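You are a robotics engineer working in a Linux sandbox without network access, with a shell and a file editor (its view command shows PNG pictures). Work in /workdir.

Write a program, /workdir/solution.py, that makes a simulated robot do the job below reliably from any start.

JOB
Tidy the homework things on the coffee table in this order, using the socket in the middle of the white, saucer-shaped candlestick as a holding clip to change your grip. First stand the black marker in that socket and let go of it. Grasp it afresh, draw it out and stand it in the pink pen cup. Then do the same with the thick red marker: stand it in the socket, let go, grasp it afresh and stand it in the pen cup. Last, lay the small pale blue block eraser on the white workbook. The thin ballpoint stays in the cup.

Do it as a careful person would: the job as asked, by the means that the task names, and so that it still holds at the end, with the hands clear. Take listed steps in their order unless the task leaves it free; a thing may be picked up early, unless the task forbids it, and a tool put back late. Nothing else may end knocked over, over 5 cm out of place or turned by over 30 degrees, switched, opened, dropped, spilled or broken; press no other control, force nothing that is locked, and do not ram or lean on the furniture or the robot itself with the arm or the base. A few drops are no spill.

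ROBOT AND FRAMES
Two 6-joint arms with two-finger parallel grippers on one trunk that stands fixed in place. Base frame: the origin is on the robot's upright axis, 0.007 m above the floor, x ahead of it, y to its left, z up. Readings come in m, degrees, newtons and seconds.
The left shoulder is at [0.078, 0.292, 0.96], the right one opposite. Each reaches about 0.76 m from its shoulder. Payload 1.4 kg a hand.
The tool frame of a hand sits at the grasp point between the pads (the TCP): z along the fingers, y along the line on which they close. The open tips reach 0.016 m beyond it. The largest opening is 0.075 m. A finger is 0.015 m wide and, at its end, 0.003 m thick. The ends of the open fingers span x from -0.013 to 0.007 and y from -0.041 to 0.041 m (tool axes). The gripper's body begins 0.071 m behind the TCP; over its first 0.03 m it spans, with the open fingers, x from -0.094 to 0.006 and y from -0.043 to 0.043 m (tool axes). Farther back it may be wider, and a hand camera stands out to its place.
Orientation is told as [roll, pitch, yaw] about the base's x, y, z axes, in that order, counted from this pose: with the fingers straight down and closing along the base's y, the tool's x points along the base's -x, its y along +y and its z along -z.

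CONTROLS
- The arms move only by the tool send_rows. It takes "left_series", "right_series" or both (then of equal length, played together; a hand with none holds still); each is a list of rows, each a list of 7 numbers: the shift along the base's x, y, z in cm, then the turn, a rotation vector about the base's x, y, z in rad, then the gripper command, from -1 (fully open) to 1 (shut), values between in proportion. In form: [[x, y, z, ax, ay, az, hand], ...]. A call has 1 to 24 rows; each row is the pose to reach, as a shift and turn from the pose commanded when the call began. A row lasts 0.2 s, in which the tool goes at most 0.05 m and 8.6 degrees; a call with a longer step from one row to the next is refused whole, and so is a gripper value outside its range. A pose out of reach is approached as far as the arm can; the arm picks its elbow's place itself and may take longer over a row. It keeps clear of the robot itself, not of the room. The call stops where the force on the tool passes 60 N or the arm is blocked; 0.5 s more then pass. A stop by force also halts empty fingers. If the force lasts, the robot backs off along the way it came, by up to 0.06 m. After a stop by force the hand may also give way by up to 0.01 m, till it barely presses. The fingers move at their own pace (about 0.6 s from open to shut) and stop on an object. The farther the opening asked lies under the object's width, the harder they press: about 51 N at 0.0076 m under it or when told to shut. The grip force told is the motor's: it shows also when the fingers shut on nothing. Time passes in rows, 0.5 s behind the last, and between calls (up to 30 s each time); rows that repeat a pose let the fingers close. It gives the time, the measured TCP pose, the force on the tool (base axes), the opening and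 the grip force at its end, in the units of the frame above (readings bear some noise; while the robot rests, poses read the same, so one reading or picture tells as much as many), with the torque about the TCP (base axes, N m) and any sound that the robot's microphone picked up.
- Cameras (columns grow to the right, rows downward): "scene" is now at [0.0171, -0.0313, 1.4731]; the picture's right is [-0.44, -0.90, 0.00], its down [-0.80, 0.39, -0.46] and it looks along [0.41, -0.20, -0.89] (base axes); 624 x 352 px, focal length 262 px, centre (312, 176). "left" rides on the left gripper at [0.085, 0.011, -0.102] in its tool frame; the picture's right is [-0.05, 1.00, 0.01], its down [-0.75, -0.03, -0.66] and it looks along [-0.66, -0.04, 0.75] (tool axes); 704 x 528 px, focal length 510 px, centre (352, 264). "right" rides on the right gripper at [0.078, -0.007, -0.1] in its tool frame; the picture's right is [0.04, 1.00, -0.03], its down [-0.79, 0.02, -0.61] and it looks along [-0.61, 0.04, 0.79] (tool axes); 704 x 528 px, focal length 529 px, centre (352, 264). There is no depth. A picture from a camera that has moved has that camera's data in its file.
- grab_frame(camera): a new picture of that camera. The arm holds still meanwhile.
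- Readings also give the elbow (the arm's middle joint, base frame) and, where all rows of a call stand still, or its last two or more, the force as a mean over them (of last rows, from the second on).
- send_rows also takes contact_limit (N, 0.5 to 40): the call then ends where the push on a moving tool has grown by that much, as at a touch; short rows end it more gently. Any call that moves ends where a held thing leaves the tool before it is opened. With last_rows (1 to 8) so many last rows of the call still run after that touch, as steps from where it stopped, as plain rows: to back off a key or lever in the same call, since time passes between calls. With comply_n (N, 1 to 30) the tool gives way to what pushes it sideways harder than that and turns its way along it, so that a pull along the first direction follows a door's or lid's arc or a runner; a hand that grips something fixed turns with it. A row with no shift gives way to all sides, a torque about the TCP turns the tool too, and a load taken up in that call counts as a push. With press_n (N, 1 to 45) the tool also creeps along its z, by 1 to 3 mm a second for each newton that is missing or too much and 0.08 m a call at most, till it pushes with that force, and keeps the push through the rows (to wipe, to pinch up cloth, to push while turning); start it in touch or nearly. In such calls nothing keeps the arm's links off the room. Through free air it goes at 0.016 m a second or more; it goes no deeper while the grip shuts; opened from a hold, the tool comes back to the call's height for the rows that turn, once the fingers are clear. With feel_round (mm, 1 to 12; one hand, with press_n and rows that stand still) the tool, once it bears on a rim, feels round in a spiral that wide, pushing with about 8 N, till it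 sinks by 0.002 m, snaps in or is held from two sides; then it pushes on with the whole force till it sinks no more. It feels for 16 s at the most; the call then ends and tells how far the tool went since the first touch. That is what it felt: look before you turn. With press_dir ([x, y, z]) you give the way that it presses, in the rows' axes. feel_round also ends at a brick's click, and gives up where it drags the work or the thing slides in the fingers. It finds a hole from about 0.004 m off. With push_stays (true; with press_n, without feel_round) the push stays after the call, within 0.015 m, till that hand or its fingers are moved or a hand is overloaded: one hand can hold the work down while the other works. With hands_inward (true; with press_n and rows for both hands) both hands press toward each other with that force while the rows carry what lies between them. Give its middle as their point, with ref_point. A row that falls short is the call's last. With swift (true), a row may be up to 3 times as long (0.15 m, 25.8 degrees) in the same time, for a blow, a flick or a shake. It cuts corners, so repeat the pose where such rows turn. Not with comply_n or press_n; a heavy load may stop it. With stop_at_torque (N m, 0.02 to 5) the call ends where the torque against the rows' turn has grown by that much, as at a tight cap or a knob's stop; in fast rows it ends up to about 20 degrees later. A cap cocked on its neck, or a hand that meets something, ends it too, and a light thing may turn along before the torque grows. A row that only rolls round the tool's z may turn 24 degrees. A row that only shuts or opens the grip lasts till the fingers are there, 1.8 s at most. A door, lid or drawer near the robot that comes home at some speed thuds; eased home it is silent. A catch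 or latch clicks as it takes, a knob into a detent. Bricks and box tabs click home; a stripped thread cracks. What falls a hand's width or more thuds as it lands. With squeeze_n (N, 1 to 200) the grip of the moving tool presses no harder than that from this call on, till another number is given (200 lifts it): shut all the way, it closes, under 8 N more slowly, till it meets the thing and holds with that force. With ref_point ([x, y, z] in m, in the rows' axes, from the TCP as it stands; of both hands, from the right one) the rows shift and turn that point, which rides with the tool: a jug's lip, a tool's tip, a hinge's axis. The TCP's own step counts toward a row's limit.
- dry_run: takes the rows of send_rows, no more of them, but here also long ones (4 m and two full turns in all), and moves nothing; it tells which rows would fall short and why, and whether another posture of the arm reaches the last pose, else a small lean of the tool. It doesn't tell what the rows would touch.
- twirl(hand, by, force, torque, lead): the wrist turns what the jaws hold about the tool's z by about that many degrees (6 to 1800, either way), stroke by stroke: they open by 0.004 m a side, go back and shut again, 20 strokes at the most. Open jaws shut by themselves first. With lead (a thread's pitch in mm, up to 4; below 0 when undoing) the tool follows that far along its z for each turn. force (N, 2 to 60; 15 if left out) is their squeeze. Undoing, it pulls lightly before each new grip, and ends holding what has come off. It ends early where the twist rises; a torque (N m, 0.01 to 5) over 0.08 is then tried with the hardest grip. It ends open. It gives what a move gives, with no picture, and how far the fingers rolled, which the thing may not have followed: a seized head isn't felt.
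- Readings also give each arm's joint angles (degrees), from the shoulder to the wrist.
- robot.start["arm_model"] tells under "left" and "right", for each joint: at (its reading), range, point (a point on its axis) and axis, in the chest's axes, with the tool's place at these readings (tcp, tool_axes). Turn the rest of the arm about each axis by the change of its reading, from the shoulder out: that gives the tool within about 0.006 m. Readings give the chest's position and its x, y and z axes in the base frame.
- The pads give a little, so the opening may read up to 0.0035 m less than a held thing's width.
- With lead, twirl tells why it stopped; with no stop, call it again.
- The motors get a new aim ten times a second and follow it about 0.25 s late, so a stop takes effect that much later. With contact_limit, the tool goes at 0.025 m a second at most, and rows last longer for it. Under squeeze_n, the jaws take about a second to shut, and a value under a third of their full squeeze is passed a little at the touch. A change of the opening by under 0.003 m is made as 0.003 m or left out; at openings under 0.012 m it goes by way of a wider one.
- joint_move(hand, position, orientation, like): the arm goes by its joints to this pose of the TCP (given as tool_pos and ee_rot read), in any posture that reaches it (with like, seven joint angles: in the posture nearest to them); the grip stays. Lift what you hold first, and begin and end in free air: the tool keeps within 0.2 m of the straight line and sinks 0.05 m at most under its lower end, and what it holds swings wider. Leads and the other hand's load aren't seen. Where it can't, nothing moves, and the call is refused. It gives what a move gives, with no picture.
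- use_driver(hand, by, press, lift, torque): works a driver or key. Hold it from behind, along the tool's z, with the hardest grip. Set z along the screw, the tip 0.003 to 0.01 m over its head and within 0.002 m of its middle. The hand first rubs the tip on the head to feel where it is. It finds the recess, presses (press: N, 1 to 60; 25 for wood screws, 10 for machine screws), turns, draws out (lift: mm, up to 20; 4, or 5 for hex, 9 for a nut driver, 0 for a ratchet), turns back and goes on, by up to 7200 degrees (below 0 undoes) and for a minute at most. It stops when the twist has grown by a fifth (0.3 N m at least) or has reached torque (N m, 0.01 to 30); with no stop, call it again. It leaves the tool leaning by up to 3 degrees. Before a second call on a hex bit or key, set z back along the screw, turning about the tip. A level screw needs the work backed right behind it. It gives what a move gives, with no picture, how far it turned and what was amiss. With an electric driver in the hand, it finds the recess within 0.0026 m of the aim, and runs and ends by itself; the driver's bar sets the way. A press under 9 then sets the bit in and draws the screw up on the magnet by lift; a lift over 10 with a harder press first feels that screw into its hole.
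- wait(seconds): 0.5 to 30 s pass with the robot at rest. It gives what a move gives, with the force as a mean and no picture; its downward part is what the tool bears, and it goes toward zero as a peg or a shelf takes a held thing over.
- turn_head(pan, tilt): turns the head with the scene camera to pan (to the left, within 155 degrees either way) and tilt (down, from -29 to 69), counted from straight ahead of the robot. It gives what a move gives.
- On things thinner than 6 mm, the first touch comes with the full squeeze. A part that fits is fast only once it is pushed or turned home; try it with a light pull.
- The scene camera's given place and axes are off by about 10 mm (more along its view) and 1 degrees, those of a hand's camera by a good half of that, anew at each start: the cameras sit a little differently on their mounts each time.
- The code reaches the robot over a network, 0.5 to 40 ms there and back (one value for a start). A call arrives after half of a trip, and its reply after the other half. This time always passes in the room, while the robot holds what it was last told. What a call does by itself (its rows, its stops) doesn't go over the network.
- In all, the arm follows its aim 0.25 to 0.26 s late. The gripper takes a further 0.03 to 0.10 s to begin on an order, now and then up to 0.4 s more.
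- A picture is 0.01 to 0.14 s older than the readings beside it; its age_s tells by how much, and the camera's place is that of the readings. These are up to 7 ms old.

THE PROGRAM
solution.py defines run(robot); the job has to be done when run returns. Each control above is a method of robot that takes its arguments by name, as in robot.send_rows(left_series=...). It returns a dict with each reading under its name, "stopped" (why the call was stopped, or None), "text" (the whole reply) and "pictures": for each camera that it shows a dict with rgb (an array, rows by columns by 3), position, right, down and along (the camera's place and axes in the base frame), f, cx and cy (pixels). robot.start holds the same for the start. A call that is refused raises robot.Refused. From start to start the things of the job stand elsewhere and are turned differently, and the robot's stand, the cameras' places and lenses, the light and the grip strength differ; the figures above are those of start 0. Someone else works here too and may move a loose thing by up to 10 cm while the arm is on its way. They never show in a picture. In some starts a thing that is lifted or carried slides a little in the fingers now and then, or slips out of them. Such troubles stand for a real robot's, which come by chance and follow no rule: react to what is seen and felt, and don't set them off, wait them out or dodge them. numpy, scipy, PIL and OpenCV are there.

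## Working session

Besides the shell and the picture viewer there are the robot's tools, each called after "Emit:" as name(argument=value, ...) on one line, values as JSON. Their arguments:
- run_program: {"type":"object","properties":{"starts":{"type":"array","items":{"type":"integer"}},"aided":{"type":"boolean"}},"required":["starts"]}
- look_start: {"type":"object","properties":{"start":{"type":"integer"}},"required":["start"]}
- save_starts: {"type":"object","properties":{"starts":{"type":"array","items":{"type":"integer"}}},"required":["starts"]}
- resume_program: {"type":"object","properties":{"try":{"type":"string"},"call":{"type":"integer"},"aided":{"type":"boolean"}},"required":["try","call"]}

Start 0 reads:
t: 0.0
left_tool_pos: [0.3676, 0.1519, 0.7292]
left_ee_rot: [0.2, -0.6, 0.0]
left_contact_force: [0.1, -0.4, -0.3]
left_ft_torque: [-0.02, 0.0, -0.04]
left_gripper_width: 0.0749
left_grip_force: 0.0
left_joint angles: [23.0, 43.9, 0.0, 105.5, 30.1, 90.4, 23.0]
left_elbow: [0.2469, 0.2199, 1.1499]
right_tool_pos: [0.4528, -0.2175, 0.7599]
right_ee_rot: [0.4, 0.0, 0.0]
right_contact_force: [0.5, 0.1, 0.4]
right_ft_torque: [0.01, -0.01, 0.01]
right_gripper_width: 0.0749
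right_grip_force: 0.0
right_joint angles: [10.6, 51.1, 0.0, 82.5, 46.3, 89.7, 10.6]
right_elbow: [0.2819, -0.259, 1.126]
chest position: [0.0, -0.0, 0.96]
chest axes: [[1.0, 0.0, 0.0], [0.0, 1.0, 0.0], [0.0, 0.0, 1.0]]
head pan, tilt: [-26.4, 62.7]
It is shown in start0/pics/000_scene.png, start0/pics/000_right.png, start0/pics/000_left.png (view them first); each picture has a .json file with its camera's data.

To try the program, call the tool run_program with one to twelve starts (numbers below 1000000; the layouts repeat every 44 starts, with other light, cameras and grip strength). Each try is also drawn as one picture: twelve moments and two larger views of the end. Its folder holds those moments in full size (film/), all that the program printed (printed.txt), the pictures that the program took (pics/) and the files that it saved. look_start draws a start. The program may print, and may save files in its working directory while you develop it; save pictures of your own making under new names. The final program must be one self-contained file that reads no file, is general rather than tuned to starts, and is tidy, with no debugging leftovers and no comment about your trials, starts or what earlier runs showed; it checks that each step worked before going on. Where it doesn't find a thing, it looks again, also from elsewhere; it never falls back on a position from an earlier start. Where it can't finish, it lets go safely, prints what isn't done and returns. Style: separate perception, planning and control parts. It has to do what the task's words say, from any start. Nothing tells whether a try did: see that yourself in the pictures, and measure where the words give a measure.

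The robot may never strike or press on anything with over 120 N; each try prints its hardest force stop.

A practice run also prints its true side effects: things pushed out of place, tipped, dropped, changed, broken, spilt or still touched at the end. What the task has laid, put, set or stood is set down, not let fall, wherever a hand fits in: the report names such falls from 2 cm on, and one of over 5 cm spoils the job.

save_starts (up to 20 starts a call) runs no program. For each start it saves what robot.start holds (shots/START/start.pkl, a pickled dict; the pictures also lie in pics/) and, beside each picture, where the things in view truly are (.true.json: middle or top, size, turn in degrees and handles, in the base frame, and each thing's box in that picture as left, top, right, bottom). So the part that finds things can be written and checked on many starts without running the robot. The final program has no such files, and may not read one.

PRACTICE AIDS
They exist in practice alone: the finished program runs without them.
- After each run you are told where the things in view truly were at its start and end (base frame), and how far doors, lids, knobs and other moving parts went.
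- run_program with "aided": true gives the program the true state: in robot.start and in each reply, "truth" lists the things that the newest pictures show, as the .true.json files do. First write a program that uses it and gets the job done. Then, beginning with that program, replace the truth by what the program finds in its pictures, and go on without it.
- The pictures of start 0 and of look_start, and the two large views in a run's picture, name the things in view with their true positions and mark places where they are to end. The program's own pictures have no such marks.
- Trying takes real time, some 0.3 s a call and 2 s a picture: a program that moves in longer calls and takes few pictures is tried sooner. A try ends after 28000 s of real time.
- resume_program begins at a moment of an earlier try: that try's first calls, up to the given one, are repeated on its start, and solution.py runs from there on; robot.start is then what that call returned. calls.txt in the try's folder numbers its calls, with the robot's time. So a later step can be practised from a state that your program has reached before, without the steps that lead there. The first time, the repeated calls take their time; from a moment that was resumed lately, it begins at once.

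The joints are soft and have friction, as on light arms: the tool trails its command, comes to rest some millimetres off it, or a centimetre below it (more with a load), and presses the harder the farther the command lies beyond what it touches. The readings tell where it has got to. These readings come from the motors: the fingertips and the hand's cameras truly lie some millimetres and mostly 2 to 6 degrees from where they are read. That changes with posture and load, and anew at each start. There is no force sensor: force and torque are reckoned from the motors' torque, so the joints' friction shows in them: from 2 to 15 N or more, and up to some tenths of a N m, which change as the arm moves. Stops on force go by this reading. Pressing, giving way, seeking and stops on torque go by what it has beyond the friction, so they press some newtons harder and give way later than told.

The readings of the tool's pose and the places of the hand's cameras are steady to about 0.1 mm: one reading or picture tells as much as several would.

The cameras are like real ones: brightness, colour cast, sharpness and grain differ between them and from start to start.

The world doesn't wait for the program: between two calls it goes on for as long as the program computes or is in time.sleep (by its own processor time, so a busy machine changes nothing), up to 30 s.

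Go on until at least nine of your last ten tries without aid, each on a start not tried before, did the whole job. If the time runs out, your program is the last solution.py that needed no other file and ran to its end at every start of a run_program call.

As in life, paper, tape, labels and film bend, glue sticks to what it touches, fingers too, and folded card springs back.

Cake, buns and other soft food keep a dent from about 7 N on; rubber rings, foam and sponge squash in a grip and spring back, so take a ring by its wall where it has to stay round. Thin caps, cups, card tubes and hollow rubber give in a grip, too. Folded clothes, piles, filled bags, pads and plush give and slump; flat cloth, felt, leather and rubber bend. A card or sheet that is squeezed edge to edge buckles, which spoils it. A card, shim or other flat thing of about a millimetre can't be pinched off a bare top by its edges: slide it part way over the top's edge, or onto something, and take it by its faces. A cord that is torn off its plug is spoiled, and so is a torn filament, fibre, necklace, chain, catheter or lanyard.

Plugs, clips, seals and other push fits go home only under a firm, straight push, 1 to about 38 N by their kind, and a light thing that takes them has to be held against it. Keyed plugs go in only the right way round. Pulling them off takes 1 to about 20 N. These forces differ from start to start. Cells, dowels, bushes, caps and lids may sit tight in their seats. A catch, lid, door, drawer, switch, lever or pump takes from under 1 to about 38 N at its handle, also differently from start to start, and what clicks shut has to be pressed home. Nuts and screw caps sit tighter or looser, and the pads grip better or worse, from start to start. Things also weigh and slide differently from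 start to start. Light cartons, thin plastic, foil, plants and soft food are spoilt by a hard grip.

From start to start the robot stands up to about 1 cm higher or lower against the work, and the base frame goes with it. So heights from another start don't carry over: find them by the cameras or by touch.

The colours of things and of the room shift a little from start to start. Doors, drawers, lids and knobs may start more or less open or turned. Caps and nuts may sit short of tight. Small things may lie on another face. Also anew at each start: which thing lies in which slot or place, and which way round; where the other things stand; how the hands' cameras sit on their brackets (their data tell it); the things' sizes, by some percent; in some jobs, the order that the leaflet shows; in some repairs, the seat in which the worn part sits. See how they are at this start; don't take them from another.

```bash
cd /workdir; ls -laR . | head -50; cat start0/pics/*.json; nproc; free -g; python3 -c "import cv2, numpy, scipy; print(cv2.__version__, numpy.__version__, scipy.__version__)"
```

```text
.:
total 16
drwxr-xr-x  4 agent agent 4096 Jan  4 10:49 .
drwxr-xr-x 22 root  root  4096 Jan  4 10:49 ..
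drwxr-xr-x  2 agent agent 4096 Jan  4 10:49 pics
drwxr-xr-x  3 agent agent 4096 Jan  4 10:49 start0

./pics:
total 8
drwxr-xr-x 2 agent agent 4096 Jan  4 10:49 .
drwxr-xr-x 4 agent agent 4096 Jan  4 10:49 ..

./start0:
total 12
drwxr-xr-x 3 agent agent 4096 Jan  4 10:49 .
drwxr-xr-x 4 agent agent 4096 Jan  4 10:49 ..
drwxr-xr-x 2 agent agent 4096 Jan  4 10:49 pics

./start0/pics:
total 1284
drwxr-xr-x 2 agent agent   4096 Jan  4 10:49 .
drwxr-xr-x 3 agent agent   4096 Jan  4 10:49 ..
-rw-r--r-- 1 agent agent    198 Jan  1  1970 000_left.json
-rw-r--r-- 1 agent agent 514138 Jan  1  1970 000_left.png
-rw-r--r-- 1 agent agent    198 Jan  1  1970 000_right.json
-rw-r--r-- 1 agent agent 419154 Jan  1  1970 000_right.png
-rw-r--r-- 1 agent agent    199 Jan  1  1970 000_scene.json
-rw-r--r-- 1 agent agent 354976 Jan  1  1970 000_scene.png
{"position": [0.2823, 0.1624, 0.8292], "right": [0.0487, 0.9988, -0.006], "down": [0.745, -0.0324, 0.6663], "along": [0.6653, -0.0369, -0.7457], "f": 510.1, "cx": 352.0, "cy": 264.0, "age_s": 0.037}{"position": [0.3757, -0.2239, 0.8595], "right": [-0.0396, 0.9987, 0.0334], "down": [0.7938, 0.0112, 0.6081], "along": [0.6069, 0.0507, -0.7931], "f": 528.8, "cx": 352.0, "cy": 264.0, "age_s": 0.04}{"position": [0.0171, -0.0313, 1.4731], "right": [-0.4441, -0.896, 0.0], "down": [-0.7963, 0.3947, -0.4584], "along": [0.4107, -0.2036, -0.8887], "f": 262.3, "cx": 312.0, "cy": 176.0, "age_s": 0.045}2
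               total        used        free      shared  buff/cache   available
Mem:               3           0           3           0           0           3
Swap:              0           0           0
4.12.0 2.3.5 1.16.1
```

View /workdir/start0/pics/000_scene.png

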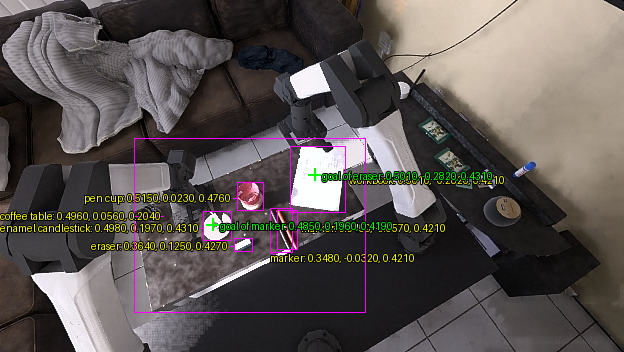

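View /workdir/start0/pics/000_right.png

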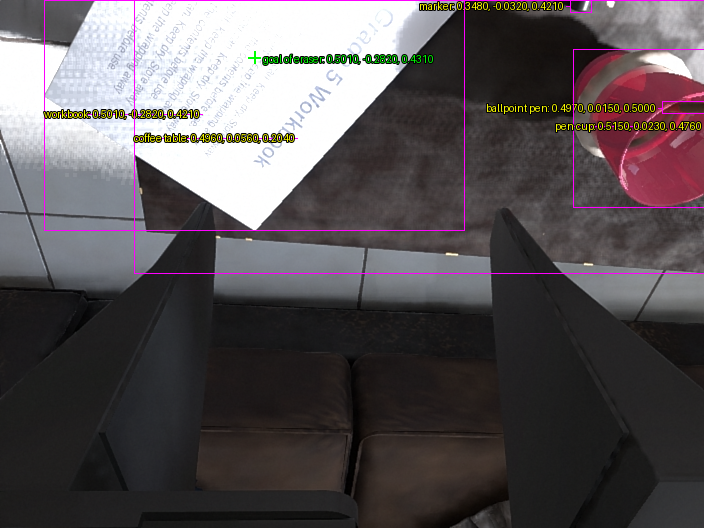

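View /workdir/start0/pics/000_left.png

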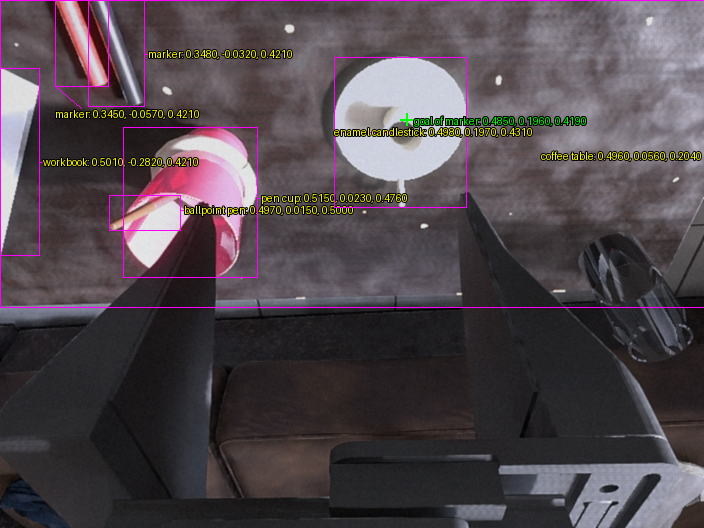

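Emit:
save_starts(starts=[0,1,2,3,4,5,6,7,8,9,10,11,12,13,14,15,16,17,18,19])

```text
shots/0: start.pkl, pics/000_scene.true.json, pics/000_right.true.json, pics/000_left.true.json
shots/1: start.pkl, pics/000_scene.true.json, pics/000_right.true.json, pics/000_left.true.json
shots/2: start.pkl, pics/000_scene.true.json, pics/000_right.true.json, pics/000_left.true.json
shots/3: start.pkl, pics/000_scene.true.json, pics/000_right.true.json, pics/000_left.true.json
shots/4: start.pkl, pics/000_scene.true.json, pics/000_right.true.json, pics/000_left.true.json
shots/5: start.pkl, pics/000_scene.true.json, pics/000_right.true.json, pics/000_left.true.json
shots/6: start.pkl, pics/000_scene.true.json, pics/000_right.true.json, pics/000_left.true.json
shots/7: start.pkl, pics/000_scene.true.json, pics/000_right.true.json, pics/000_left.true.json
shots/8: start.pkl, pics/000_scene.true.json, pics/000_right.true.json, pics/000_left.true.json
shots/9: start.pkl, pics/000_scene.true.json, pics/000_right.true.json, pics/000_left.true.json
shots/10: start.pkl, pics/000_scene.true.json, pics/000_right.true.json, pics/000_left.true.json
shots/11: start.pkl, pics/000_scene.true.json, pics/000_right.true.json, pics/000_left.true.json
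shots/12: start.pkl, pics/000_scene.true.json, pics/000_right.true.json, pics/000_left.true.json
shots/13: start.pkl, pics/000_scene.true.json, pics/000_right.true.json, pics/000_left.true.json
shots/14: start.pkl, pics/000_scene.true.json, pics/000_right.true.json, pics/000_left.true.json
shots/15: start.pkl, pics/000_scene.true.json, pics/000_right.true.json, pics/000_left.true.json
shots/16: start.pkl, pics/000_scene.true.json, pics/000_right.true.json, pics/000_left.true.json
shots/17: start.pkl, pics/000_scene.true.json, pics/000_right.true.json, pics/000_left.true.json
shots/18: start.pkl, pics/000_scene.true.json, pics/000_right.true.json, pics/000_left.true.json
shots/19: start.pkl, pics/000_scene.true.json, pics/000_right.true.json, pics/000_left.true.json
```

```bash
cd /workdir; ls shots/0 shots/0/pics; for f in shots/0/pics/*.true.json; do echo $f; cat $f; echo; done; python3 -c "
import pickle
d=pickle.load(open('shots/0/start.pkl','rb'))
for k,v in d.items():
    if k=='pictures':
        for c,p in v.items(): print(c,{a:(b if a!='rgb' else (b.shape,b.dtype)) for a,b in p.items()})
    else: print(repr(k),':',v)
"
```

```text
shots/0:
pics
start.pkl

shots/0/pics:
000_left.json
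000_left.png
000_left.true.json
000_right.json
000_right.png
000_right.true.json
000_scene.json
000_scene.png
000_scene.true.json
shots/0/pics/000_left.true.json
{"time_s": 0.0, "things": [{"name": "marker", "centre": [0.348, -0.032, 0.421], "size": [0.015, 0.015, 0.215], "yaw": -89.0, "tilt": 90, "foot_top_z": [0.413, 0.429], "box": [88, 0, 144, 106]}, {"name": "white candlestick", "top": [0.485, 0.196, 0.419], "size": [0.022, 0.022], "yaw": 1.0}, {"name": "marker", "centre": [0.345, -0.057, 0.421], "size": [0.015, 0.015, 0.185], "yaw": -89.0, "tilt": 90, "foot_top_z": [0.413, 0.429], "box": [55, 0, 108, 86]}, {"name": "eraser", "centre": [0.364, 0.125, 0.427], "size": [0.023, 0.062, 0.027], "yaw": -179.0, "tilt": 0, "foot_top_z": [0.414, 0.441]}, {"name": "workbook", "centre": [0.501, -0.282, 0.421], "size": [0.297, 0.21, 0.014], "yaw": -35.0, "tilt": 0, "foot_top_z": [0.414, 0.428], "box": [0, 68, 39, 255]}, {"name": "ballpoint pen", "centre": [0.497, 0.015, 0.5], "size": [0.008, 0.008, 0.175], "yaw": 113.0, "tilt": 22, "foot_top_z": [0.418, 0.583], "box": [109, 195, 180, 230]}, {"name": "pen cup", "centre": [0.515, 0.023, 0.476], "size": [0.086, 0.084, 0.125], "yaw": 114.0, "tilt": 0, "foot_top_z": [0.414, 0.539], "box": [123, 127, 257, 277]}, {"name": "enamel candlestick", "centre": [0.498, 0.197, 0.431], "size": [0.129, 0.101, 0.035], "yaw": 1.0, "tilt": 0, "foot_top_z": [0.414, 0.448], "box": [334, 57, 466, 207]}, {"name": "coffee table", "centre": [0.496, 0.056, 0.204], "size": [0.897, 0.426, 0.42], "yaw": -91.0, "tilt": 0, "foot_top_z": [-0.007, 0.414], "box": [0, 0, 704, 307]}]}
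shots/0/pics/000_right.true.json
{"time_s": 0.0, "things": [{"name": "marker", "centre": [0.348, -0.032, 0.421], "size": [0.015, 0.015, 0.215], "yaw": -89.0, "tilt": 90, "foot_top_z": [0.413, 0.429], "box": [570, 0, 591, 12]}, {"name": "white candlestick", "top": [0.485, 0.196, 0.419], "size": [0.022, 0.022], "yaw": 1.0}, {"name": "marker", "centre": [0.345, -0.057, 0.421], "size": [0.015, 0.015, 0.185], "yaw": -89.0, "tilt": 90, "foot_top_z": [0.413, 0.429]}, {"name": "eraser", "centre": [0.364, 0.125, 0.427], "size": [0.023, 0.062, 0.027], "yaw": -179.0, "tilt": 0, "foot_top_z": [0.414, 0.441]}, {"name": "workbook", "centre": [0.501, -0.282, 0.421], "size": [0.297, 0.21, 0.014], "yaw": -35.0, "tilt": 0, "foot_top_z": [0.414, 0.428], "box": [44, 0, 464, 230]}, {"name": "ballpoint pen", "centre": [0.497, 0.015, 0.5], "size": [0.008, 0.008, 0.175], "yaw": 113.0, "tilt": 22, "foot_top_z": [0.418, 0.583], "box": [662, 101, 704, 113]}, {"name": "pen cup", "centre": [0.515, 0.023, 0.476], "size": [0.086, 0.084, 0.125], "yaw": 114.0, "tilt": 0, "foot_top_z": [0.414, 0.539], "box": [573, 49, 704, 207]}, {"name": "enamel candlestick", "centre": [0.498, 0.197, 0.431], "size": [0.129, 0.101, 0.035], "yaw": 1.0, "tilt": 0, "foot_top_z": [0.414, 0.448]}, {"name": "coffee table", "centre": [0.496, 0.056, 0.204], "size": [0.897, 0.426, 0.42], "yaw": -91.0, "tilt": 0, "foot_top_z": [-0.007, 0.414], "box": [134, 0, 704, 273]}]}
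shots/0/pics/000_scene.true.json
{"time_s": 0.0, "things": [{"name": "marker", "centre": [0.348, -0.032, 0.421], "size": [0.015, 0.015, 0.215], "yaw": -89.0, "tilt": 90, "foot_top_z": [0.413, 0.429], "box": [270, 208, 292, 252]}, {"name": "white candlestick", "top": [0.485, 0.196, 0.419], "size": [0.022, 0.022], "yaw": 1.0}, {"name": "marker", "centre": [0.345, -0.057, 0.421], "size": [0.015, 0.015, 0.185], "yaw": -89.0, "tilt": 90, "foot_top_z": [0.413, 0.429], "box": [277, 210, 297, 249]}, {"name": "eraser", "centre": [0.364, 0.125, 0.427], "size": [0.023, 0.062, 0.027], "yaw": -179.0, "tilt": 0, "foot_top_z": [0.414, 0.441], "box": [234, 238, 252, 251]}, {"name": "workbook", "centre": [0.501, -0.282, 0.421], "size": [0.297, 0.21, 0.014], "yaw": -35.0, "tilt": 0, "foot_top_z": [0.414, 0.428], "box": [290, 146, 345, 212]}, {"name": "ballpoint pen", "centre": [0.497, 0.015, 0.5], "size": [0.008, 0.008, 0.175], "yaw": 113.0, "tilt": 22, "foot_top_z": [0.418, 0.583]}, {"name": "pen cup", "centre": [0.515, 0.023, 0.476], "size": [0.086, 0.084, 0.125], "yaw": 114.0, "tilt": 0, "foot_top_z": [0.414, 0.539], "box": [237, 182, 263, 210]}, {"name": "enamel candlestick", "centre": [0.498, 0.197, 0.431], "size": [0.129, 0.101, 0.035], "yaw": 1.0, "tilt": 0, "foot_top_z": [0.414, 0.448], "box": [203, 211, 231, 240]}, {"name": "coffee table", "centre": [0.496, 0.056, 0.204], "size": [0.897, 0.426, 0.42], "yaw": -91.0, "tilt": 0, "foot_top_z": [-0.007, 0.414], "box": [134, 138, 365, 312]}]}
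'stopped' : None
'text' : t: 0.0
left_tool_pos: [0.3676, 0.1519, 0.7292]
left_ee_rot: [0.2, -0.6, 0.0]
left_contact_force: [0.1, -0.4, -0.3]
left_ft_torque: [-0.02, 0.0, -0.04]
left_gripper_width: 0.0749
left_grip_force: 0.0
left_joint angles: [23.0, 43.9, 0.0, 105.5, 30.1, 90.4, 23.0]
left_elbow: [0.2469, 0.2199, 1.1499]
right_tool_pos: [0.4528, -0.2175, 0.7599]
right_ee_rot: [0.4, 0.0, 0.0]
right_contact_force: [0.5, 0.1, 0.4]
right_ft_torque: [0.01, -0.01, 0.01]
right_gripper_width: 0.0749
right_grip_force: 0.0
right_joint angles: [10.6, 51.1, 0.0, 82.5, 46.3, 89.7, 10.6]
right_elbow: [0.2819, -0.259, 1.126]
chest position: [0.0, -0.0, 0.96]
chest axes: [[1.0, 0.0, 0.0], [0.0, 1.0, 0.0], [0.0, 0.0, 1.0]]
head pan, tilt: [-26.4, 62.7]
't' : 0.0
'left_tool_pos' : [0.3676, 0.1519, 0.7292]
'left_ee_rot' : [0.2, -0.6, 0.0]
'left_contact_force' : [0.1, -0.4, -0.3]
'left_ft_torque' : [-0.02, 0.0, -0.04]
'left_gripper_width' : 0.0749
'left_grip_force' : 0.0
'left_joint angles' : [23.0, 43.9, 0.0, 105.5, 30.1, 90.4, 23.0]
'left_elbow' : [0.2469, 0.2199, 1.1499]
'right_tool_pos' : [0.4528, -0.2175, 0.7599]
'right_ee_rot' : [0.4, 0.0, 0.0]
'right_contact_force' : [0.5, 0.1, 0.4]
'right_ft_torque' : [0.01, -0.01, 0.01]
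'right_gripper_width' : 0.0749
'right_grip_force' : 0.0
'right_joint angles' : [10.6, 51.1, 0.0, 82.5, 46.3, 89.7, 10.6]
'right_elbow' : [0.2819, -0.259, 1.126]
'chest position' : [0.0, -0.0, 0.96]
'chest axes' : [[1.0, 0.0, 0.0], [0.0, 1.0, 0.0], [0.0, 0.0, 1.0]]
'head pan, tilt' : [-26.4, 62.7]
scene {'position': array([ 0.0171, -0.0313,  1.4731]), 'right': array([-0.4441, -0.896 ,  0.    ]), 'down': array([-0.7963,  0.3947, -0.4584]), 'along': array([ 0.4107, -0.2036, -0.8887]), 'f': 262.3, 'cx': 312.0, 'cy': 176.0, 'age_s': 0.045, 'rgb': ((352, 624, 3), dtype('uint8'))}
right {'position': array([ 0.3757, -0.2239,  0.8595]), 'right': array([-0.0396,  0.9987,  0.0334]), 'down': array([0.7938, 0.0112, 0.6081]), 'along': array([ 0.6069,  0.0507, -0.7931]), 'f': 528.8, 'cx': 352.0, 'cy': 264.0, 'age_s': 0.04, 'rgb': ((528, 704, 3), dtype('uint8'))}
left {'position': array([0.2823, 0.1624, 0.8292]), 'right': array([ 0.0487,  0.9988, -0.006 ]), 'down': array([ 0.745 , -0.0324,  0.6663]), 'along': array([ 0.6653, -0.0369, -0.7457]), 'f': 510.1, 'cx': 352.0, 'cy': 264.0, 'age_s': 0.037, 'rgb': ((528, 704, 3), dtype('uint8'))}
'arm_model' : {'left': {'at': [23.05, 43.89, 0.0, 105.53, 30.06, 90.38, 23.01], 'range': [[-148.0, 173.0], [-88.0, 118.0], [0.0, 0.0], [2.0, 175.0], [-88.0, 88.0], [2.0, 178.0], [-118.0, 118.0]], 'point': [[0.06, 0.3, -0.0409], [0.0784, 0.2921, 0.0], [0.0784, 0.2921, 0.0], [0.2468, 0.2205, 0.1903], [0.409, 0.1515, 0.0099], [0.446, 0.1358, -0.0638], [0.41, 0.1513, -0.0994]], 'axis': [[0.0, 0.0, -1.0], [0.3915, 0.9202, 0.0], [0.0, 0.0, 0.0], [0.3915, 0.9202, 0.0], [0.3915, 0.9202, 0.0], [0.9202, -0.3915, 0.009], [-0.0109, -0.0026, 0.9999]], 'slides': [False, False, False, False, False, False, False], 'tcp': [0.3675, 0.1517, -0.2309], 'tool_axes': [[-0.9999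, 0.0006, -0.0109], [0.0005, 1.0, 0.0026], [0.0109, 0.0026, -0.9999]]}, 'right': {'at': [10.58, 51.09, 0.0, 82.54, 46.27, 89.66, 10.56], 'range': [[-148.0, 173.0], [-88.0, 118.0], [0.0, 0.0], [2.0, 175.0], [-88.0, 88.0], [2.0, 178.0], [-118.0, 118.0]], 'point': [[0.06, -0.3, -0.0409], [0.0797, -0.2963, 0.0], [0.0797, -0.2963, 0.0], [0.2816, -0.2586, 0.1658], [0.4966, -0.2185, 0.0402], [0.5356, -0.2112, -0.0338], [0.4967, -0.2182, -0.0691]], 'axis': [[0.0, 0.0, 1.0], [-0.1835, 0.983, 0.0], [0.0, 0.0, 0.0], [-0.1835, 0.983, 0.0], [-0.1835, 0.983, 0.0], [-0.983, -0.1835, -0.0016], [0.0005, 0.0061, -1.0]], 'slides': [False, False, False, False, False, False, False], 'tcp': [0.4528, -0.2175, -0.2002], 'tool_axes': [[-1.0, -0.0003, -0.0005], [-0.0003, 1.0, 0.0061], [0.0005, 0.0061, -1.0]]}}
```

```bash
cd /workdir; mkdir -p dev; cat > dev/tab.py <<'E'
import json,sys,pickle,glob,os
for s in sorted(int(x) for x in os.listdir('shots')):
    T={}
    L=json.load(open(f'shots/{s}/pics/000_scene.true.json'))['things']
    d=pickle.load(open(f'shots/{s}/start.pkl','rb'))
    print('==',s,d['left_tool_pos'],d['left_ee_rot'],d['right_tool_pos'],d['head pan, tilt'])
    for t in L:
        print('   ',t['name'],t.get('centre',t.get('top')),t['size'],t['yaw'],t.get('tilt'),t.get('foot_top_z'))
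E
python3 dev/tab.py | head -210
python3 -c "
from PIL import Image
for k in range(2):
    W=Image.new('RGB',(624*3,352*3))
    for i in range(9):
        W.paste(Image.open(f'shots/{i+9*k}/pics/000_scene.png'),(624*(i%3),352*(i//3)))
    W.save(f'dev/m{k}.png')
"
```

```text
== 0 [0.3676, 0.1519, 0.7292] [0.2, -0.6, 0.0] [0.4528, -0.2175, 0.7599] [-26.4, 62.7]
    marker [0.348, -0.032, 0.421] [0.015, 0.015, 0.215] -89.0 90 [0.413, 0.429]
    white candlestick [0.485, 0.196, 0.419] [0.022, 0.022] 1.0 None None
    marker [0.345, -0.057, 0.421] [0.015, 0.015, 0.185] -89.0 90 [0.413, 0.429]
    eraser [0.364, 0.125, 0.427] [0.023, 0.062, 0.027] -179.0 0 [0.414, 0.441]
    workbook [0.501, -0.282, 0.421] [0.297, 0.21, 0.014] -35.0 0 [0.414, 0.428]
    ballpoint pen [0.497, 0.015, 0.5] [0.008, 0.008, 0.175] 113.0 22 [0.418, 0.583]
    pen cup [0.515, 0.023, 0.476] [0.086, 0.084, 0.125] 114.0 0 [0.414, 0.539]
    enamel candlestick [0.498, 0.197, 0.431] [0.129, 0.101, 0.035] 1.0 0 [0.414, 0.448]
    coffee table [0.496, 0.056, 0.204] [0.897, 0.426, 0.42] -91.0 0 [-0.007, 0.414]
== 1 [0.333, 0.0273, 0.6903] [0.4, -0.1, -0.2] [0.3414, -0.244, 0.7069] [-29.3, 62.8]
    marker [0.292, -0.146, 0.448] [0.015, 0.015, 0.215] -84.0 90 [0.44, 0.456]
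    white candlestick [0.416, 0.093, 0.446] [0.022, 0.022] 16.0 None None
    marker [0.277, -0.124, 0.448] [0.015, 0.015, 0.185] -84.0 90 [0.44, 0.456]
    eraser [0.321, 0.049, 0.453] [0.021, 0.057, 0.025] -20.0 0 [0.441, 0.465]
    workbook [0.541, -0.413, 0.448] [0.297, 0.21, 0.014] 17.0 0 [0.441, 0.455]
    ballpoint pen [0.43, -0.046, 0.527] [0.008, 0.008, 0.175] -11.0 22 [0.444, 0.61]
    pen cup [0.427, -0.066, 0.503] [0.086, 0.084, 0.125] -11.0 0 [0.441, 0.566]
    enamel candlestick [0.428, 0.097, 0.458] [0.129, 0.101, 0.035] 16.0 0 [0.441, 0.475]
    coffee table [0.436, -0.039, 0.221] [0.937, 0.445, 0.439] -86.0 0 [0.002, 0.441]
== 2 [0.4068, 0.1545, 0.7315] [0.5, 0.2, -0.1] [0.3357, -0.2096, 0.6835] [1.6, 58.8]
    marker [0.399, -0.133, 0.461] [0.015, 0.015, 0.215] -92.0 90 [0.453, 0.469]
    white candlestick [0.563, 0.141, 0.459] [0.022, 0.022] -2.0 None None
    marker [0.396, -0.063, 0.461] [0.015, 0.015, 0.185] -92.0 90 [0.453, 0.469]
    eraser [0.424, 0.029, 0.467] [0.022, 0.061, 0.026] 142.0 0 [0.453, 0.48]
    workbook [0.615, -0.333, 0.46] [0.297, 0.21, 0.014] 170.0 0 [0.453, 0.467]
    enamel candlestick [0.576, 0.14, 0.471] [0.129, 0.101, 0.035] -2.0 0 [0.453, 0.488]
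    ballpoint pen [0.601, -0.042, 0.54] [0.008, 0.008, 0.175] -75.0 22 [0.457, 0.623]
    pen cup [0.582, -0.048, 0.516] [0.086, 0.084, 0.125] -74.0 0 [0.453, 0.579]
    coffee table [0.567, 0.001, 0.231] [0.948, 0.45, 0.444] -93.0 0 [0.009, 0.453]
== 3 [0.2709, -0.0309, 0.7372] [-0.6, 0.1, -0.1] [0.3006, -0.4537, 0.7034] [-47.9, 57.7]
    marker [0.298, -0.235, 0.438] [0.015, 0.015, 0.215] -94.0 90 [0.43, 0.447]
    white candlestick [0.48, -0.031, 0.436] [0.022, 0.022] 114.0 None None
    marker [0.287, -0.211, 0.438] [0.015, 0.015, 0.185] -94.0 90 [0.43, 0.447]
    eraser [0.341, -0.133, 0.444] [0.022, 0.059, 0.026] -115.0 0 [0.431, 0.457]
    workbook [0.402, -0.484, 0.438] [0.297, 0.21, 0.014] -14.0 0 [0.431, 0.445]
    ballpoint pen [0.494, -0.168, 0.518] [0.008, 0.008, 0.175] -138.0 22 [0.435, 0.6]
    pen cup [0.48, -0.154, 0.494] [0.086, 0.084, 0.125] -137.0 0 [0.431, 0.556]
    enamel candlestick [0.475, -0.019, 0.448] [0.129, 0.101, 0.035] 114.0 0 [0.431, 0.466]
    coffee table [0.456, -0.155, 0.215] [0.923, 0.439, 0.433] -95.0 0 [-0.002, 0.431]
== 4 [0.4194, 0.1056, 0.6468] [0.1, -0.5, -0.2] [0.4633, -0.2388, 0.7239] [-8.4, 68.8]
    marker [0.386, -0.055, 0.431] [0.015, 0.015, 0.215] -87.0 90 [0.423, 0.439]
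    white candlestick [0.517, 0.179, 0.429] [0.022, 0.022] 3.0 None None
    pen cup [0.545, 0.02, 0.428] [0.043, 0.043] -87.0 None None
    marker [0.383, -0.079, 0.431] [0.015, 0.015, 0.185] -87.0 90 [0.423, 0.439]
    eraser [0.348, 0.008, 0.438] [0.024, 0.065, 0.028] 151.0 0 [0.424, 0.452]
    workbook [0.561, -0.257, 0.431] [0.297, 0.21, 0.014] 170.0 0 [0.424, 0.438]
    ballpoint pen [0.564, 0.022, 0.51] [0.008, 0.008, 0.175] -88.0 22 [0.427, 0.593]
    pen cup [0.545, 0.02, 0.486] [0.086, 0.084, 0.125] -87.0 0 [0.424, 0.549]
    enamel candlestick [0.529, 0.179, 0.441] [0.129, 0.101, 0.035] 3.0 0 [0.424, 0.458]
    coffee table [0.532, 0.039, 0.212] [0.904, 0.429, 0.424] -89.0 0 [0.0, 0.424]
    glass [0.676, 0.415, 0.489] [0.064, 0.062, 0.13] -87.0 0 [0.424, 0.554]
== 5 [0.3586, 0.2815, 0.7261] [0.4, 0.3, -0.4] [0.3811, -0.0973, 0.7472] [16.5, 68.8]
    marker [0.325, 0.062, 0.429] [0.015, 0.015, 0.215] -88.0 90 [0.421, 0.437]
    white candlestick [0.457, 0.294, 0.427] [0.022, 0.022] 2.0 None None
    marker [0.323, 0.038, 0.429] [0.015, 0.015, 0.185] -88.0 90 [0.421, 0.437]
    eraser [0.354, 0.241, 0.434] [0.02, 0.056, 0.024] -16.0 0 [0.421, 0.446]
    workbook [0.49, -0.188, 0.428] [0.297, 0.21, 0.014] -149.0 0 [0.421, 0.435]
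    ballpoint pen [0.503, 0.137, 0.508] [0.008, 0.008, 0.175] -88.0 22 [0.425, 0.591]
    pen cup [0.484, 0.135, 0.484] [0.086, 0.084, 0.125] -88.0 0 [0.421, 0.547]
    enamel candlestick [0.469, 0.294, 0.439] [0.129, 0.101, 0.035] 2.0 0 [0.421, 0.456]
    coffee table [0.471, 0.154, 0.211] [0.898, 0.426, 0.421] -89.0 0 [0.001, 0.421]
    glass [0.617, 0.527, 0.486] [0.064, 0.062, 0.13] -88.0 0 [0.421, 0.551]
== 6 [0.4434, 0.2733, 0.711] [0.4, -0.7, 0.0] [0.4164, -0.1077, 0.7728] [9.3, 68.8]
    marker [0.316, -0.034, 0.455] [0.015, 0.015, 0.215] -90.0 90 [0.447, 0.463]
    white candlestick [0.472, 0.246, 0.453] [0.022, 0.022] 0.0 None None
    marker [0.311, 0.036, 0.455] [0.015, 0.015, 0.185] -90.0 90 [0.447, 0.463]
    eraser [0.385, 0.084, 0.461] [0.022, 0.06, 0.026] -73.0 0 [0.448, 0.474]
    workbook [0.577, -0.269, 0.455] [0.297, 0.21, 0.014] 173.0 0 [0.448, 0.462]
    enamel candlestick [0.484, 0.246, 0.465] [0.129, 0.101, 0.035] 0.0 0 [0.448, 0.482]
    ballpoint pen [0.518, 0.095, 0.534] [0.008, 0.008, 0.175] -40.0 22 [0.451, 0.617]
    pen cup [0.506, 0.079, 0.51] [0.086, 0.084, 0.125] -39.0 0 [0.448, 0.573]
    coffee table [0.48, 0.106, 0.223] [0.957, 0.454, 0.449] -91.0 0 [-0.001, 0.448]
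    glass [0.651, 0.497, 0.513] [0.064, 0.062, 0.13] -90.0 0 [0.448, 0.578]
== 7 [0.3807, 0.1174, 0.6616] [-0.2, -1.0, -0.2] [0.4331, -0.3034, 0.7392] [-46.5, 66.0]
    marker [0.247, -0.076, 0.418] [0.015, 0.015, 0.215] -92.0 90 [0.41, 0.427]
    white candlestick [0.393, 0.144, 0.416] [0.022, 0.022] -2.0 None None
    marker [0.243, -0.101, 0.418] [0.015, 0.015, 0.185] -92.0 90 [0.41, 0.427]
    workbook [0.424, -0.359, 0.418] [0.297, 0.21, 0.014] -8.0 0 [0.411, 0.425]
    ballpoint pen [0.425, -0.032, 0.498] [0.008, 0.008, 0.175] -83.0 22 [0.415, 0.58]
    enamel candlestick [0.406, 0.144, 0.428] [0.129, 0.101, 0.035] -2.0 0 [0.411, 0.446]
    pen cup [0.406, -0.035, 0.474] [0.086, 0.084, 0.125] -82.0 0 [0.411, 0.536]
    coffee table [0.397, 0.004, 0.203] [0.888, 0.422, 0.416] -93.0 0 [-0.005, 0.411]
    glass [0.567, 0.361, 0.476] [0.064, 0.062, 0.13] -92.0 0 [0.411, 0.541]
== 8 [0.3864, 0.0837, 0.69] [-0.5, -0.2, -0.2] [0.3738, -0.2125, 0.6802] [-7.4, 61.3]
    marker [0.413, -0.077, 0.427] [0.015, 0.015, 0.215] -89.0 90 [0.418, 0.435]
    white candlestick [0.549, 0.15, 0.424] [0.022, 0.022] 1.0 None None
    marker [0.41, -0.102, 0.427] [0.015, 0.015, 0.185] -89.0 90 [0.418, 0.435]
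    eraser [0.426, 0.057, 0.433] [0.024, 0.065, 0.028] -45.0 0 [0.419, 0.447]
    workbook [0.566, -0.33, 0.426] [0.297, 0.21, 0.014] 39.0 0 [0.419, 0.433]
    ballpoint pen [0.597, -0.031, 0.506] [0.008, 0.008, 0.175] -89.0 22 [0.423, 0.589]
    pen cup [0.577, -0.032, 0.482] [0.086, 0.084, 0.125] -88.0 0 [0.419, 0.544]
    enamel candlestick [0.561, 0.151, 0.437] [0.129, 0.101, 0.035] 1.0 0 [0.419, 0.454]
    coffee table [0.559, 0.01, 0.211] [0.889, 0.422, 0.417] -91.0 0 [0.003, 0.419]
== 9 [0.4055, 0.2289, 0.7295] [0.4, -0.4, -0.1] [0.3747, -0.124, 0.7245] [-16.3, 63.6]
    marker [0.342, -0.01, 0.452] [0.015, 0.015, 0.215] -84.0 90 [0.443, 0.46]
    white candlestick [0.462, 0.235, 0.449] [0.022, 0.022] 6.0 None None
    marker [0.327, 0.011, 0.452] [0.015, 0.015, 0.185] -84.0 90 [0.443, 0.46]
    eraser [0.333, 0.092, 0.457] [0.022, 0.059, 0.026] -158.0 0 [0.444, 0.47]
    workbook [0.562, -0.246, 0.451] [0.297, 0.21, 0.014] 161.0 0 [0.444, 0.458]
    ballpoint pen [0.519, 0.082, 0.531] [0.008, 0.008, 0.175] -84.0 22 [0.448, 0.614]
    enamel candlestick [0.474, 0.237, 0.461] [0.129, 0.101, 0.035] 6.0 0 [0.444, 0.479]
    pen cup [0.499, 0.079, 0.507] [0.086, 0.084, 0.125] -84.0 0 [0.444, 0.569]
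    coffee table [0.485, 0.097, 0.225] [0.933, 0.443, 0.437] -85.0 0 [0.007, 0.444]
    glass [0.61, 0.494, 0.509] [0.064, 0.062, 0.13] -84.0 0 [0.444, 0.574]
== 10 [0.39, 0.0682, 0.7694] [-0.9, -0.5, -0.2] [0.3464, -0.1875, 0.7264] [-3.7, 60.8]
    marker [0.419, -0.103, 0.45] [0.015, 0.015, 0.215] -97.0 90 [0.442, 0.458]
    white candlestick [0.59, 0.109, 0.448] [0.022, 0.022] -7.0 None None
    marker [0.41, -0.079, 0.45] [0.015, 0.015, 0.185] -97.0 90 [0.442, 0.458]
    eraser [0.398, 0.092, 0.455] [0.021, 0.057, 0.025] 129.0 0 [0.443, 0.467]
    workbook [0.566, -0.342, 0.45] [0.297, 0.21, 0.014] -177.0 0 [0.443, 0.457]
    ballpoint pen [0.587, -0.087, 0.529] [0.008, 0.008, 0.175] 107.0 22 [0.446, 0.612]
    pen cup [0.606, -0.08, 0.505] [0.086, 0.084, 0.125] 108.0 0 [0.443, 0.568]
    enamel candlestick [0.603, 0.108, 0.46] [0.129, 0.101, 0.035] -7.0 0 [0.443, 0.477]
    coffee table [0.582, -0.031, 0.225] [0.929, 0.441, 0.435] -98.0 0 [0.007, 0.443]
== 11 [0.273, 0.3743, 0.7302] [0.4, 0.3, 0.3] [0.3337, -0.0103, 0.7615] [20.5, 68.8]
    marker [0.287, 0.138, 0.457] [0.015, 0.015, 0.215] -86.0 90 [0.448, 0.465]
    white candlestick [0.415, 0.381, 0.454] [0.022, 0.022] 4.0 None None
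    marker [0.273, 0.16, 0.457] [0.015, 0.015, 0.185] -86.0 90 [0.448, 0.465]
    eraser [0.35, 0.259, 0.463] [0.023, 0.064, 0.028] 112.0 0 [0.449, 0.477]
    workbook [0.47, -0.067, 0.456] [0.297, 0.21, 0.014] -172.0 0 [0.449, 0.463]
    enamel candlestick [0.428, 0.382, 0.467] [0.129, 0.101, 0.035] 4.0 0 [0.449, 0.484]
    ballpoint pen [0.467, 0.225, 0.536] [0.008, 0.008, 0.175] -86.0 22 [0.453, 0.619]
    pen cup [0.448, 0.223, 0.512] [0.086, 0.084, 0.125] -86.0 0 [0.449, 0.574]
    coffee table [0.434, 0.242, 0.229] [0.941, 0.447, 0.441] -87.0 0 [0.008, 0.449]
== 12 [0.4554, 0.2175, 0.6531] [0.2, -0.5, 0.0] [0.3802, -0.2017, 0.6702] [6.9, 68.8]
    marker [0.332, -0.032, 0.43] [0.015, 0.015, 0.215] -84.0 90 [0.422, 0.438]
    white candlestick [0.45, 0.21, 0.428] [0.022, 0.022] 6.0 None None
    marker [0.331, -0.056, 0.43] [0.015, 0.015, 0.185] -84.0 90 [0.422, 0.438]
    eraser [0.27, 0.144, 0.436] [0.022, 0.061, 0.026] 57.0 0 [0.423, 0.449]
    workbook [0.587, -0.269, 0.43] [0.297, 0.21, 0.014] -15.0 0 [0.423, 0.437]
    enamel candlestick [0.463, 0.211, 0.44] [0.129, 0.101, 0.035] 6.0 0 [0.423, 0.458]
    pen cup [0.474, 0.036, 0.485] [0.086, 0.084, 0.125] 73.0 0 [0.423, 0.548]
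    coffee table [0.473, 0.071, 0.209] [0.913, 0.434, 0.428] -85.0 0 [-0.005, 0.423]
    glass [0.597, 0.458, 0.488] [0.064, 0.062, 0.13] -84.0 0 [0.423, 0.553]
== 13 [0.3807, 0.113, 0.6848] [0.0, -0.7, -0.2] [0.4546, -0.1921, 0.7209] [25.2, 60.9]
    marker [0.562, 0.018, 0.449] [0.015, 0.015, 0.215] 87.0 90 [0.441, 0.457]
    white candlestick [0.381, -0.23, 0.447] [0.022, 0.022] -132.0 None None
    pen cup [0.391, -0.08, 0.445] [0.043, 0.043] 128.0 None None
    marker [0.563, -0.052, 0.449] [0.015, 0.015, 0.185] 87.0 90 [0.441, 0.457]
    eraser [0.574, -0.199, 0.454] [0.021, 0.056, 0.024] 5.0 0 [0.441, 0.466]
    workbook [0.381, 0.268, 0.448] [0.297, 0.21, 0.014] 6.0 0 [0.441, 0.455]
    ballpoint pen [0.376, -0.093, 0.528] [0.008, 0.008, 0.175] 127.0 22 [0.445, 0.611]
    pen cup [0.391, -0.08, 0.504] [0.086, 0.084, 0.125] 128.0 0 [0.441, 0.567]
    enamel candlestick [0.372, -0.24, 0.459] [0.129, 0.101, 0.035] -132.0 0 [0.441, 0.476]
    coffee table [0.389, -0.112, 0.217] [0.959, 0.456, 0.45] 85.0 0 [-0.008, 0.441]
== 14 [0.4562, 0.2648, 0.7] [0.4, -0.3, 0.0] [0.3798, -0.1042, 0.7586] [-22.5, 60.1]
    marker [0.373, -0.021, 0.446] [0.015, 0.015, 0.215] -96.0 90 [0.438, 0.454]
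    white candlestick [0.54, 0.192, 0.444] [0.022, 0.022] -6.0 None None
    marker [0.363, 0.002, 0.446] [0.015, 0.015, 0.185] -96.0 90 [0.438, 0.454]
    eraser [0.418, 0.163, 0.451] [0.021, 0.059, 0.025] -81.0 0 [0.438, 0.464]
    workbook [0.601, -0.212, 0.445] [0.297, 0.21, 0.014] 94.0 0 [0.438, 0.452]
    enamel candlestick [0.552, 0.191, 0.456] [0.129, 0.101, 0.035] -6.0 0 [0.438, 0.473]
    pen cup [0.544, 0.016, 0.501] [0.086, 0.084, 0.125] 129.0 0 [0.438, 0.564]
    glass [0.737, 0.407, 0.503] [0.064, 0.062, 0.13] -96.0 0 [0.438, 0.568]
    coffee table [0.533, 0.052, 0.223] [0.92, 0.437, 0.431] -98.0 0 [0.007, 0.438]
== 15 [0.3372, 0.3083, 0.6754] [0.4, -0.1, -0.5] [0.3324, -0.0265, 0.6823] [-3.6, 64.2]
    marker [0.317, 0.121, 0.432] [0.015, 0.015, 0.215] -95.0 90 [0.424, 0.44]
    white candlestick [0.475, 0.333, 0.43] [0.022, 0.022] -5.0 None None
    marker [0.311, 0.096, 0.432] [0.015, 0.015, 0.185] -95.0 90 [0.424, 0.44]
    eraser [0.315, 0.303, 0.438] [0.023, 0.063, 0.027] 179.0 0 [0.424, 0.452]
    workbook [0.532, -0.05, 0.431] [0.297, 0.21, 0.014] -89.0 0 [0.424, 0.438]
    ballpoint pen [0.502, 0.171, 0.511] [0.008, 0.008, 0.175] -95.0 22 [0.428, 0.594]
    pen cup [0.482, 0.172, 0.487] [0.086, 0.084, 0.125] -95.0 0 [0.424, 0.55]
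    enamel candlestick [0.487, 0.332, 0.442] [0.129, 0.101, 0.035] -5.0 0 [0.424, 0.459]
    coffee table [0.472, 0.193, 0.216] [0.89, 0.423, 0.417] -96.0 0 [0.007, 0.424]
    glass [0.661, 0.541, 0.489] [0.064, 0.062, 0.13] -95.0 0 [0.424, 0.554]
== 16 [0.3615, 0.1579, 0.7015] [0.7, 0.3, -0.2] [0.3579, -0.1684, 0.7433] [-6.3, 64.6]
    marker [0.417, -0.069, 0.426] [0.015, 0.015, 0.215] -90.0 90 [0.418, 0.434]
    white candlestick [0.562, 0.157, 0.424] [0.022, 0.022] 0.0 None None
    marker [0.413, -0.093, 0.426] [0.015, 0.015, 0.185] -90.0 90 [0.418, 0.434]
    eraser [0.407, 0.115, 0.431] [0.021, 0.058, 0.025] 87.0 0 [0.418, 0.444]
    workbook [0.614, -0.288, 0.425] [0.297, 0.21, 0.014] -171.0 0 [0.418, 0.432]
    ballpoint pen [0.563, -0.002, 0.505] [0.008, 0.008, 0.175] 43.0 22 [0.422, 0.588]
    enamel candlestick [0.574, 0.157, 0.436] [0.129, 0.101, 0.035] 0.0 0 [0.418, 0.453]
    pen cup [0.577, -0.016, 0.481] [0.086, 0.084, 0.125] 44.0 0 [0.418, 0.544]
    coffee table [0.568, 0.017, 0.206] [0.906, 0.43, 0.425] -92.0 0 [-0.006, 0.418]
== 17 [0.3944, 0.0557, 0.7282] [-0.3, -1.0, -0.2] [0.3657, -0.3067, 0.7221] [-29.8, 68.8]
    marker [0.271, -0.114, 0.433] [0.015, 0.015, 0.215] -94.0 90 [0.425, 0.441]
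    white candlestick [0.427, 0.103, 0.43] [0.022, 0.022] -4.0 None None
    marker [0.266, -0.138, 0.433] [0.015, 0.015, 0.185] -94.0 90 [0.425, 0.441]
    eraser [0.29, -0.009, 0.438] [0.022, 0.061, 0.026] -13.0 0 [0.425, 0.452]
    workbook [0.465, -0.359, 0.432] [0.297, 0.21, 0.014] 18.0 0 [0.425, 0.439]
    ballpoint pen [0.419, -0.027, 0.512] [0.008, 0.008, 0.175] 71.0 22 [0.429, 0.595]
    pen cup [0.438, -0.032, 0.488] [0.086, 0.084, 0.125] 72.0 0 [0.425, 0.551]
    enamel candlestick [0.44, 0.102, 0.443] [0.129, 0.101, 0.035] -4.0 0 [0.425, 0.46]
    coffee table [0.426, -0.037, 0.214] [0.902, 0.428, 0.423] -95.0 0 [0.003, 0.425]
    glass [0.612, 0.318, 0.49] [0.064, 0.062, 0.13] -94.0 0 [0.425, 0.555]
== 18 [0.3964, 0.143, 0.7243] [0.2, -0.7, 0.0] [0.4018, -0.164, 0.715] [-11.3, 68.8]
    marker [0.397, -0.055, 0.437] [0.015, 0.015, 0.215] -90.0 90 [0.429, 0.445]
    white candlestick [0.544, 0.175, 0.435] [0.022, 0.022] 0.0 None None
    marker [0.385, -0.032, 0.437] [0.015, 0.015, 0.185] -90.0 90 [0.429, 0.445]
    eraser [0.347, 0.036, 0.442] [0.021, 0.059, 0.025] -177.0 0 [0.43, 0.455]
    workbook [0.657, -0.333, 0.437] [0.297, 0.21, 0.014] -85.0 0 [0.43, 0.444]
    ballpoint pen [0.565, -0.002, 0.516] [0.008, 0.008, 0.175] -128.0 22 [0.433, 0.599]
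    pen cup [0.549, 0.01, 0.492] [0.086, 0.084, 0.125] -127.0 0 [0.43, 0.555]
    enamel candlestick [0.556, 0.175, 0.447] [0.129, 0.101, 0.035] 0.0 0 [0.43, 0.464]
    coffee table [0.551, 0.035, 0.211] [0.932, 0.443, 0.437] -92.0 0 [-0.007, 0.43]
== 19 [0.3676, 0.3128, 0.7217] [0.4, -0.9, -0.7] [0.4141, -0.1109, 0.7393] [-26.0, 68.8]
    marker [0.284, 0.011, 0.451] [0.015, 0.015, 0.215] -89.0 90 [0.443, 0.46]
    white candlestick [0.434, 0.292, 0.449] [0.022, 0.022] 1.0 None None
    marker [0.278, 0.08, 0.451] [0.015, 0.015, 0.185] -89.0 90 [0.443, 0.46]
    eraser [0.268, 0.136, 0.456] [0.021, 0.058, 0.025] -25.0 0 [0.444, 0.469]
    workbook [0.406, -0.169, 0.451] [0.297, 0.21, 0.014] -159.0 0 [0.444, 0.458]
    enamel candlestick [0.446, 0.292, 0.461] [0.129, 0.101, 0.035] 1.0 0 [0.444, 0.479]
    ballpoint pen [0.477, 0.133, 0.531] [0.008, 0.008, 0.175] -90.0 22 [0.448, 0.613]
    pen cup [0.457, 0.132, 0.507] [0.086, 0.084, 0.125] -89.0 0 [0.444, 0.569]
    coffee table [0.445, 0.152, 0.223] [0.942, 0.448, 0.442] -91.0 0 [0.002, 0.444]
    glass [0.607, 0.539, 0.509] [0.064, 0.062, 0.13] -89.0 0 [0.444, 0.574]
```

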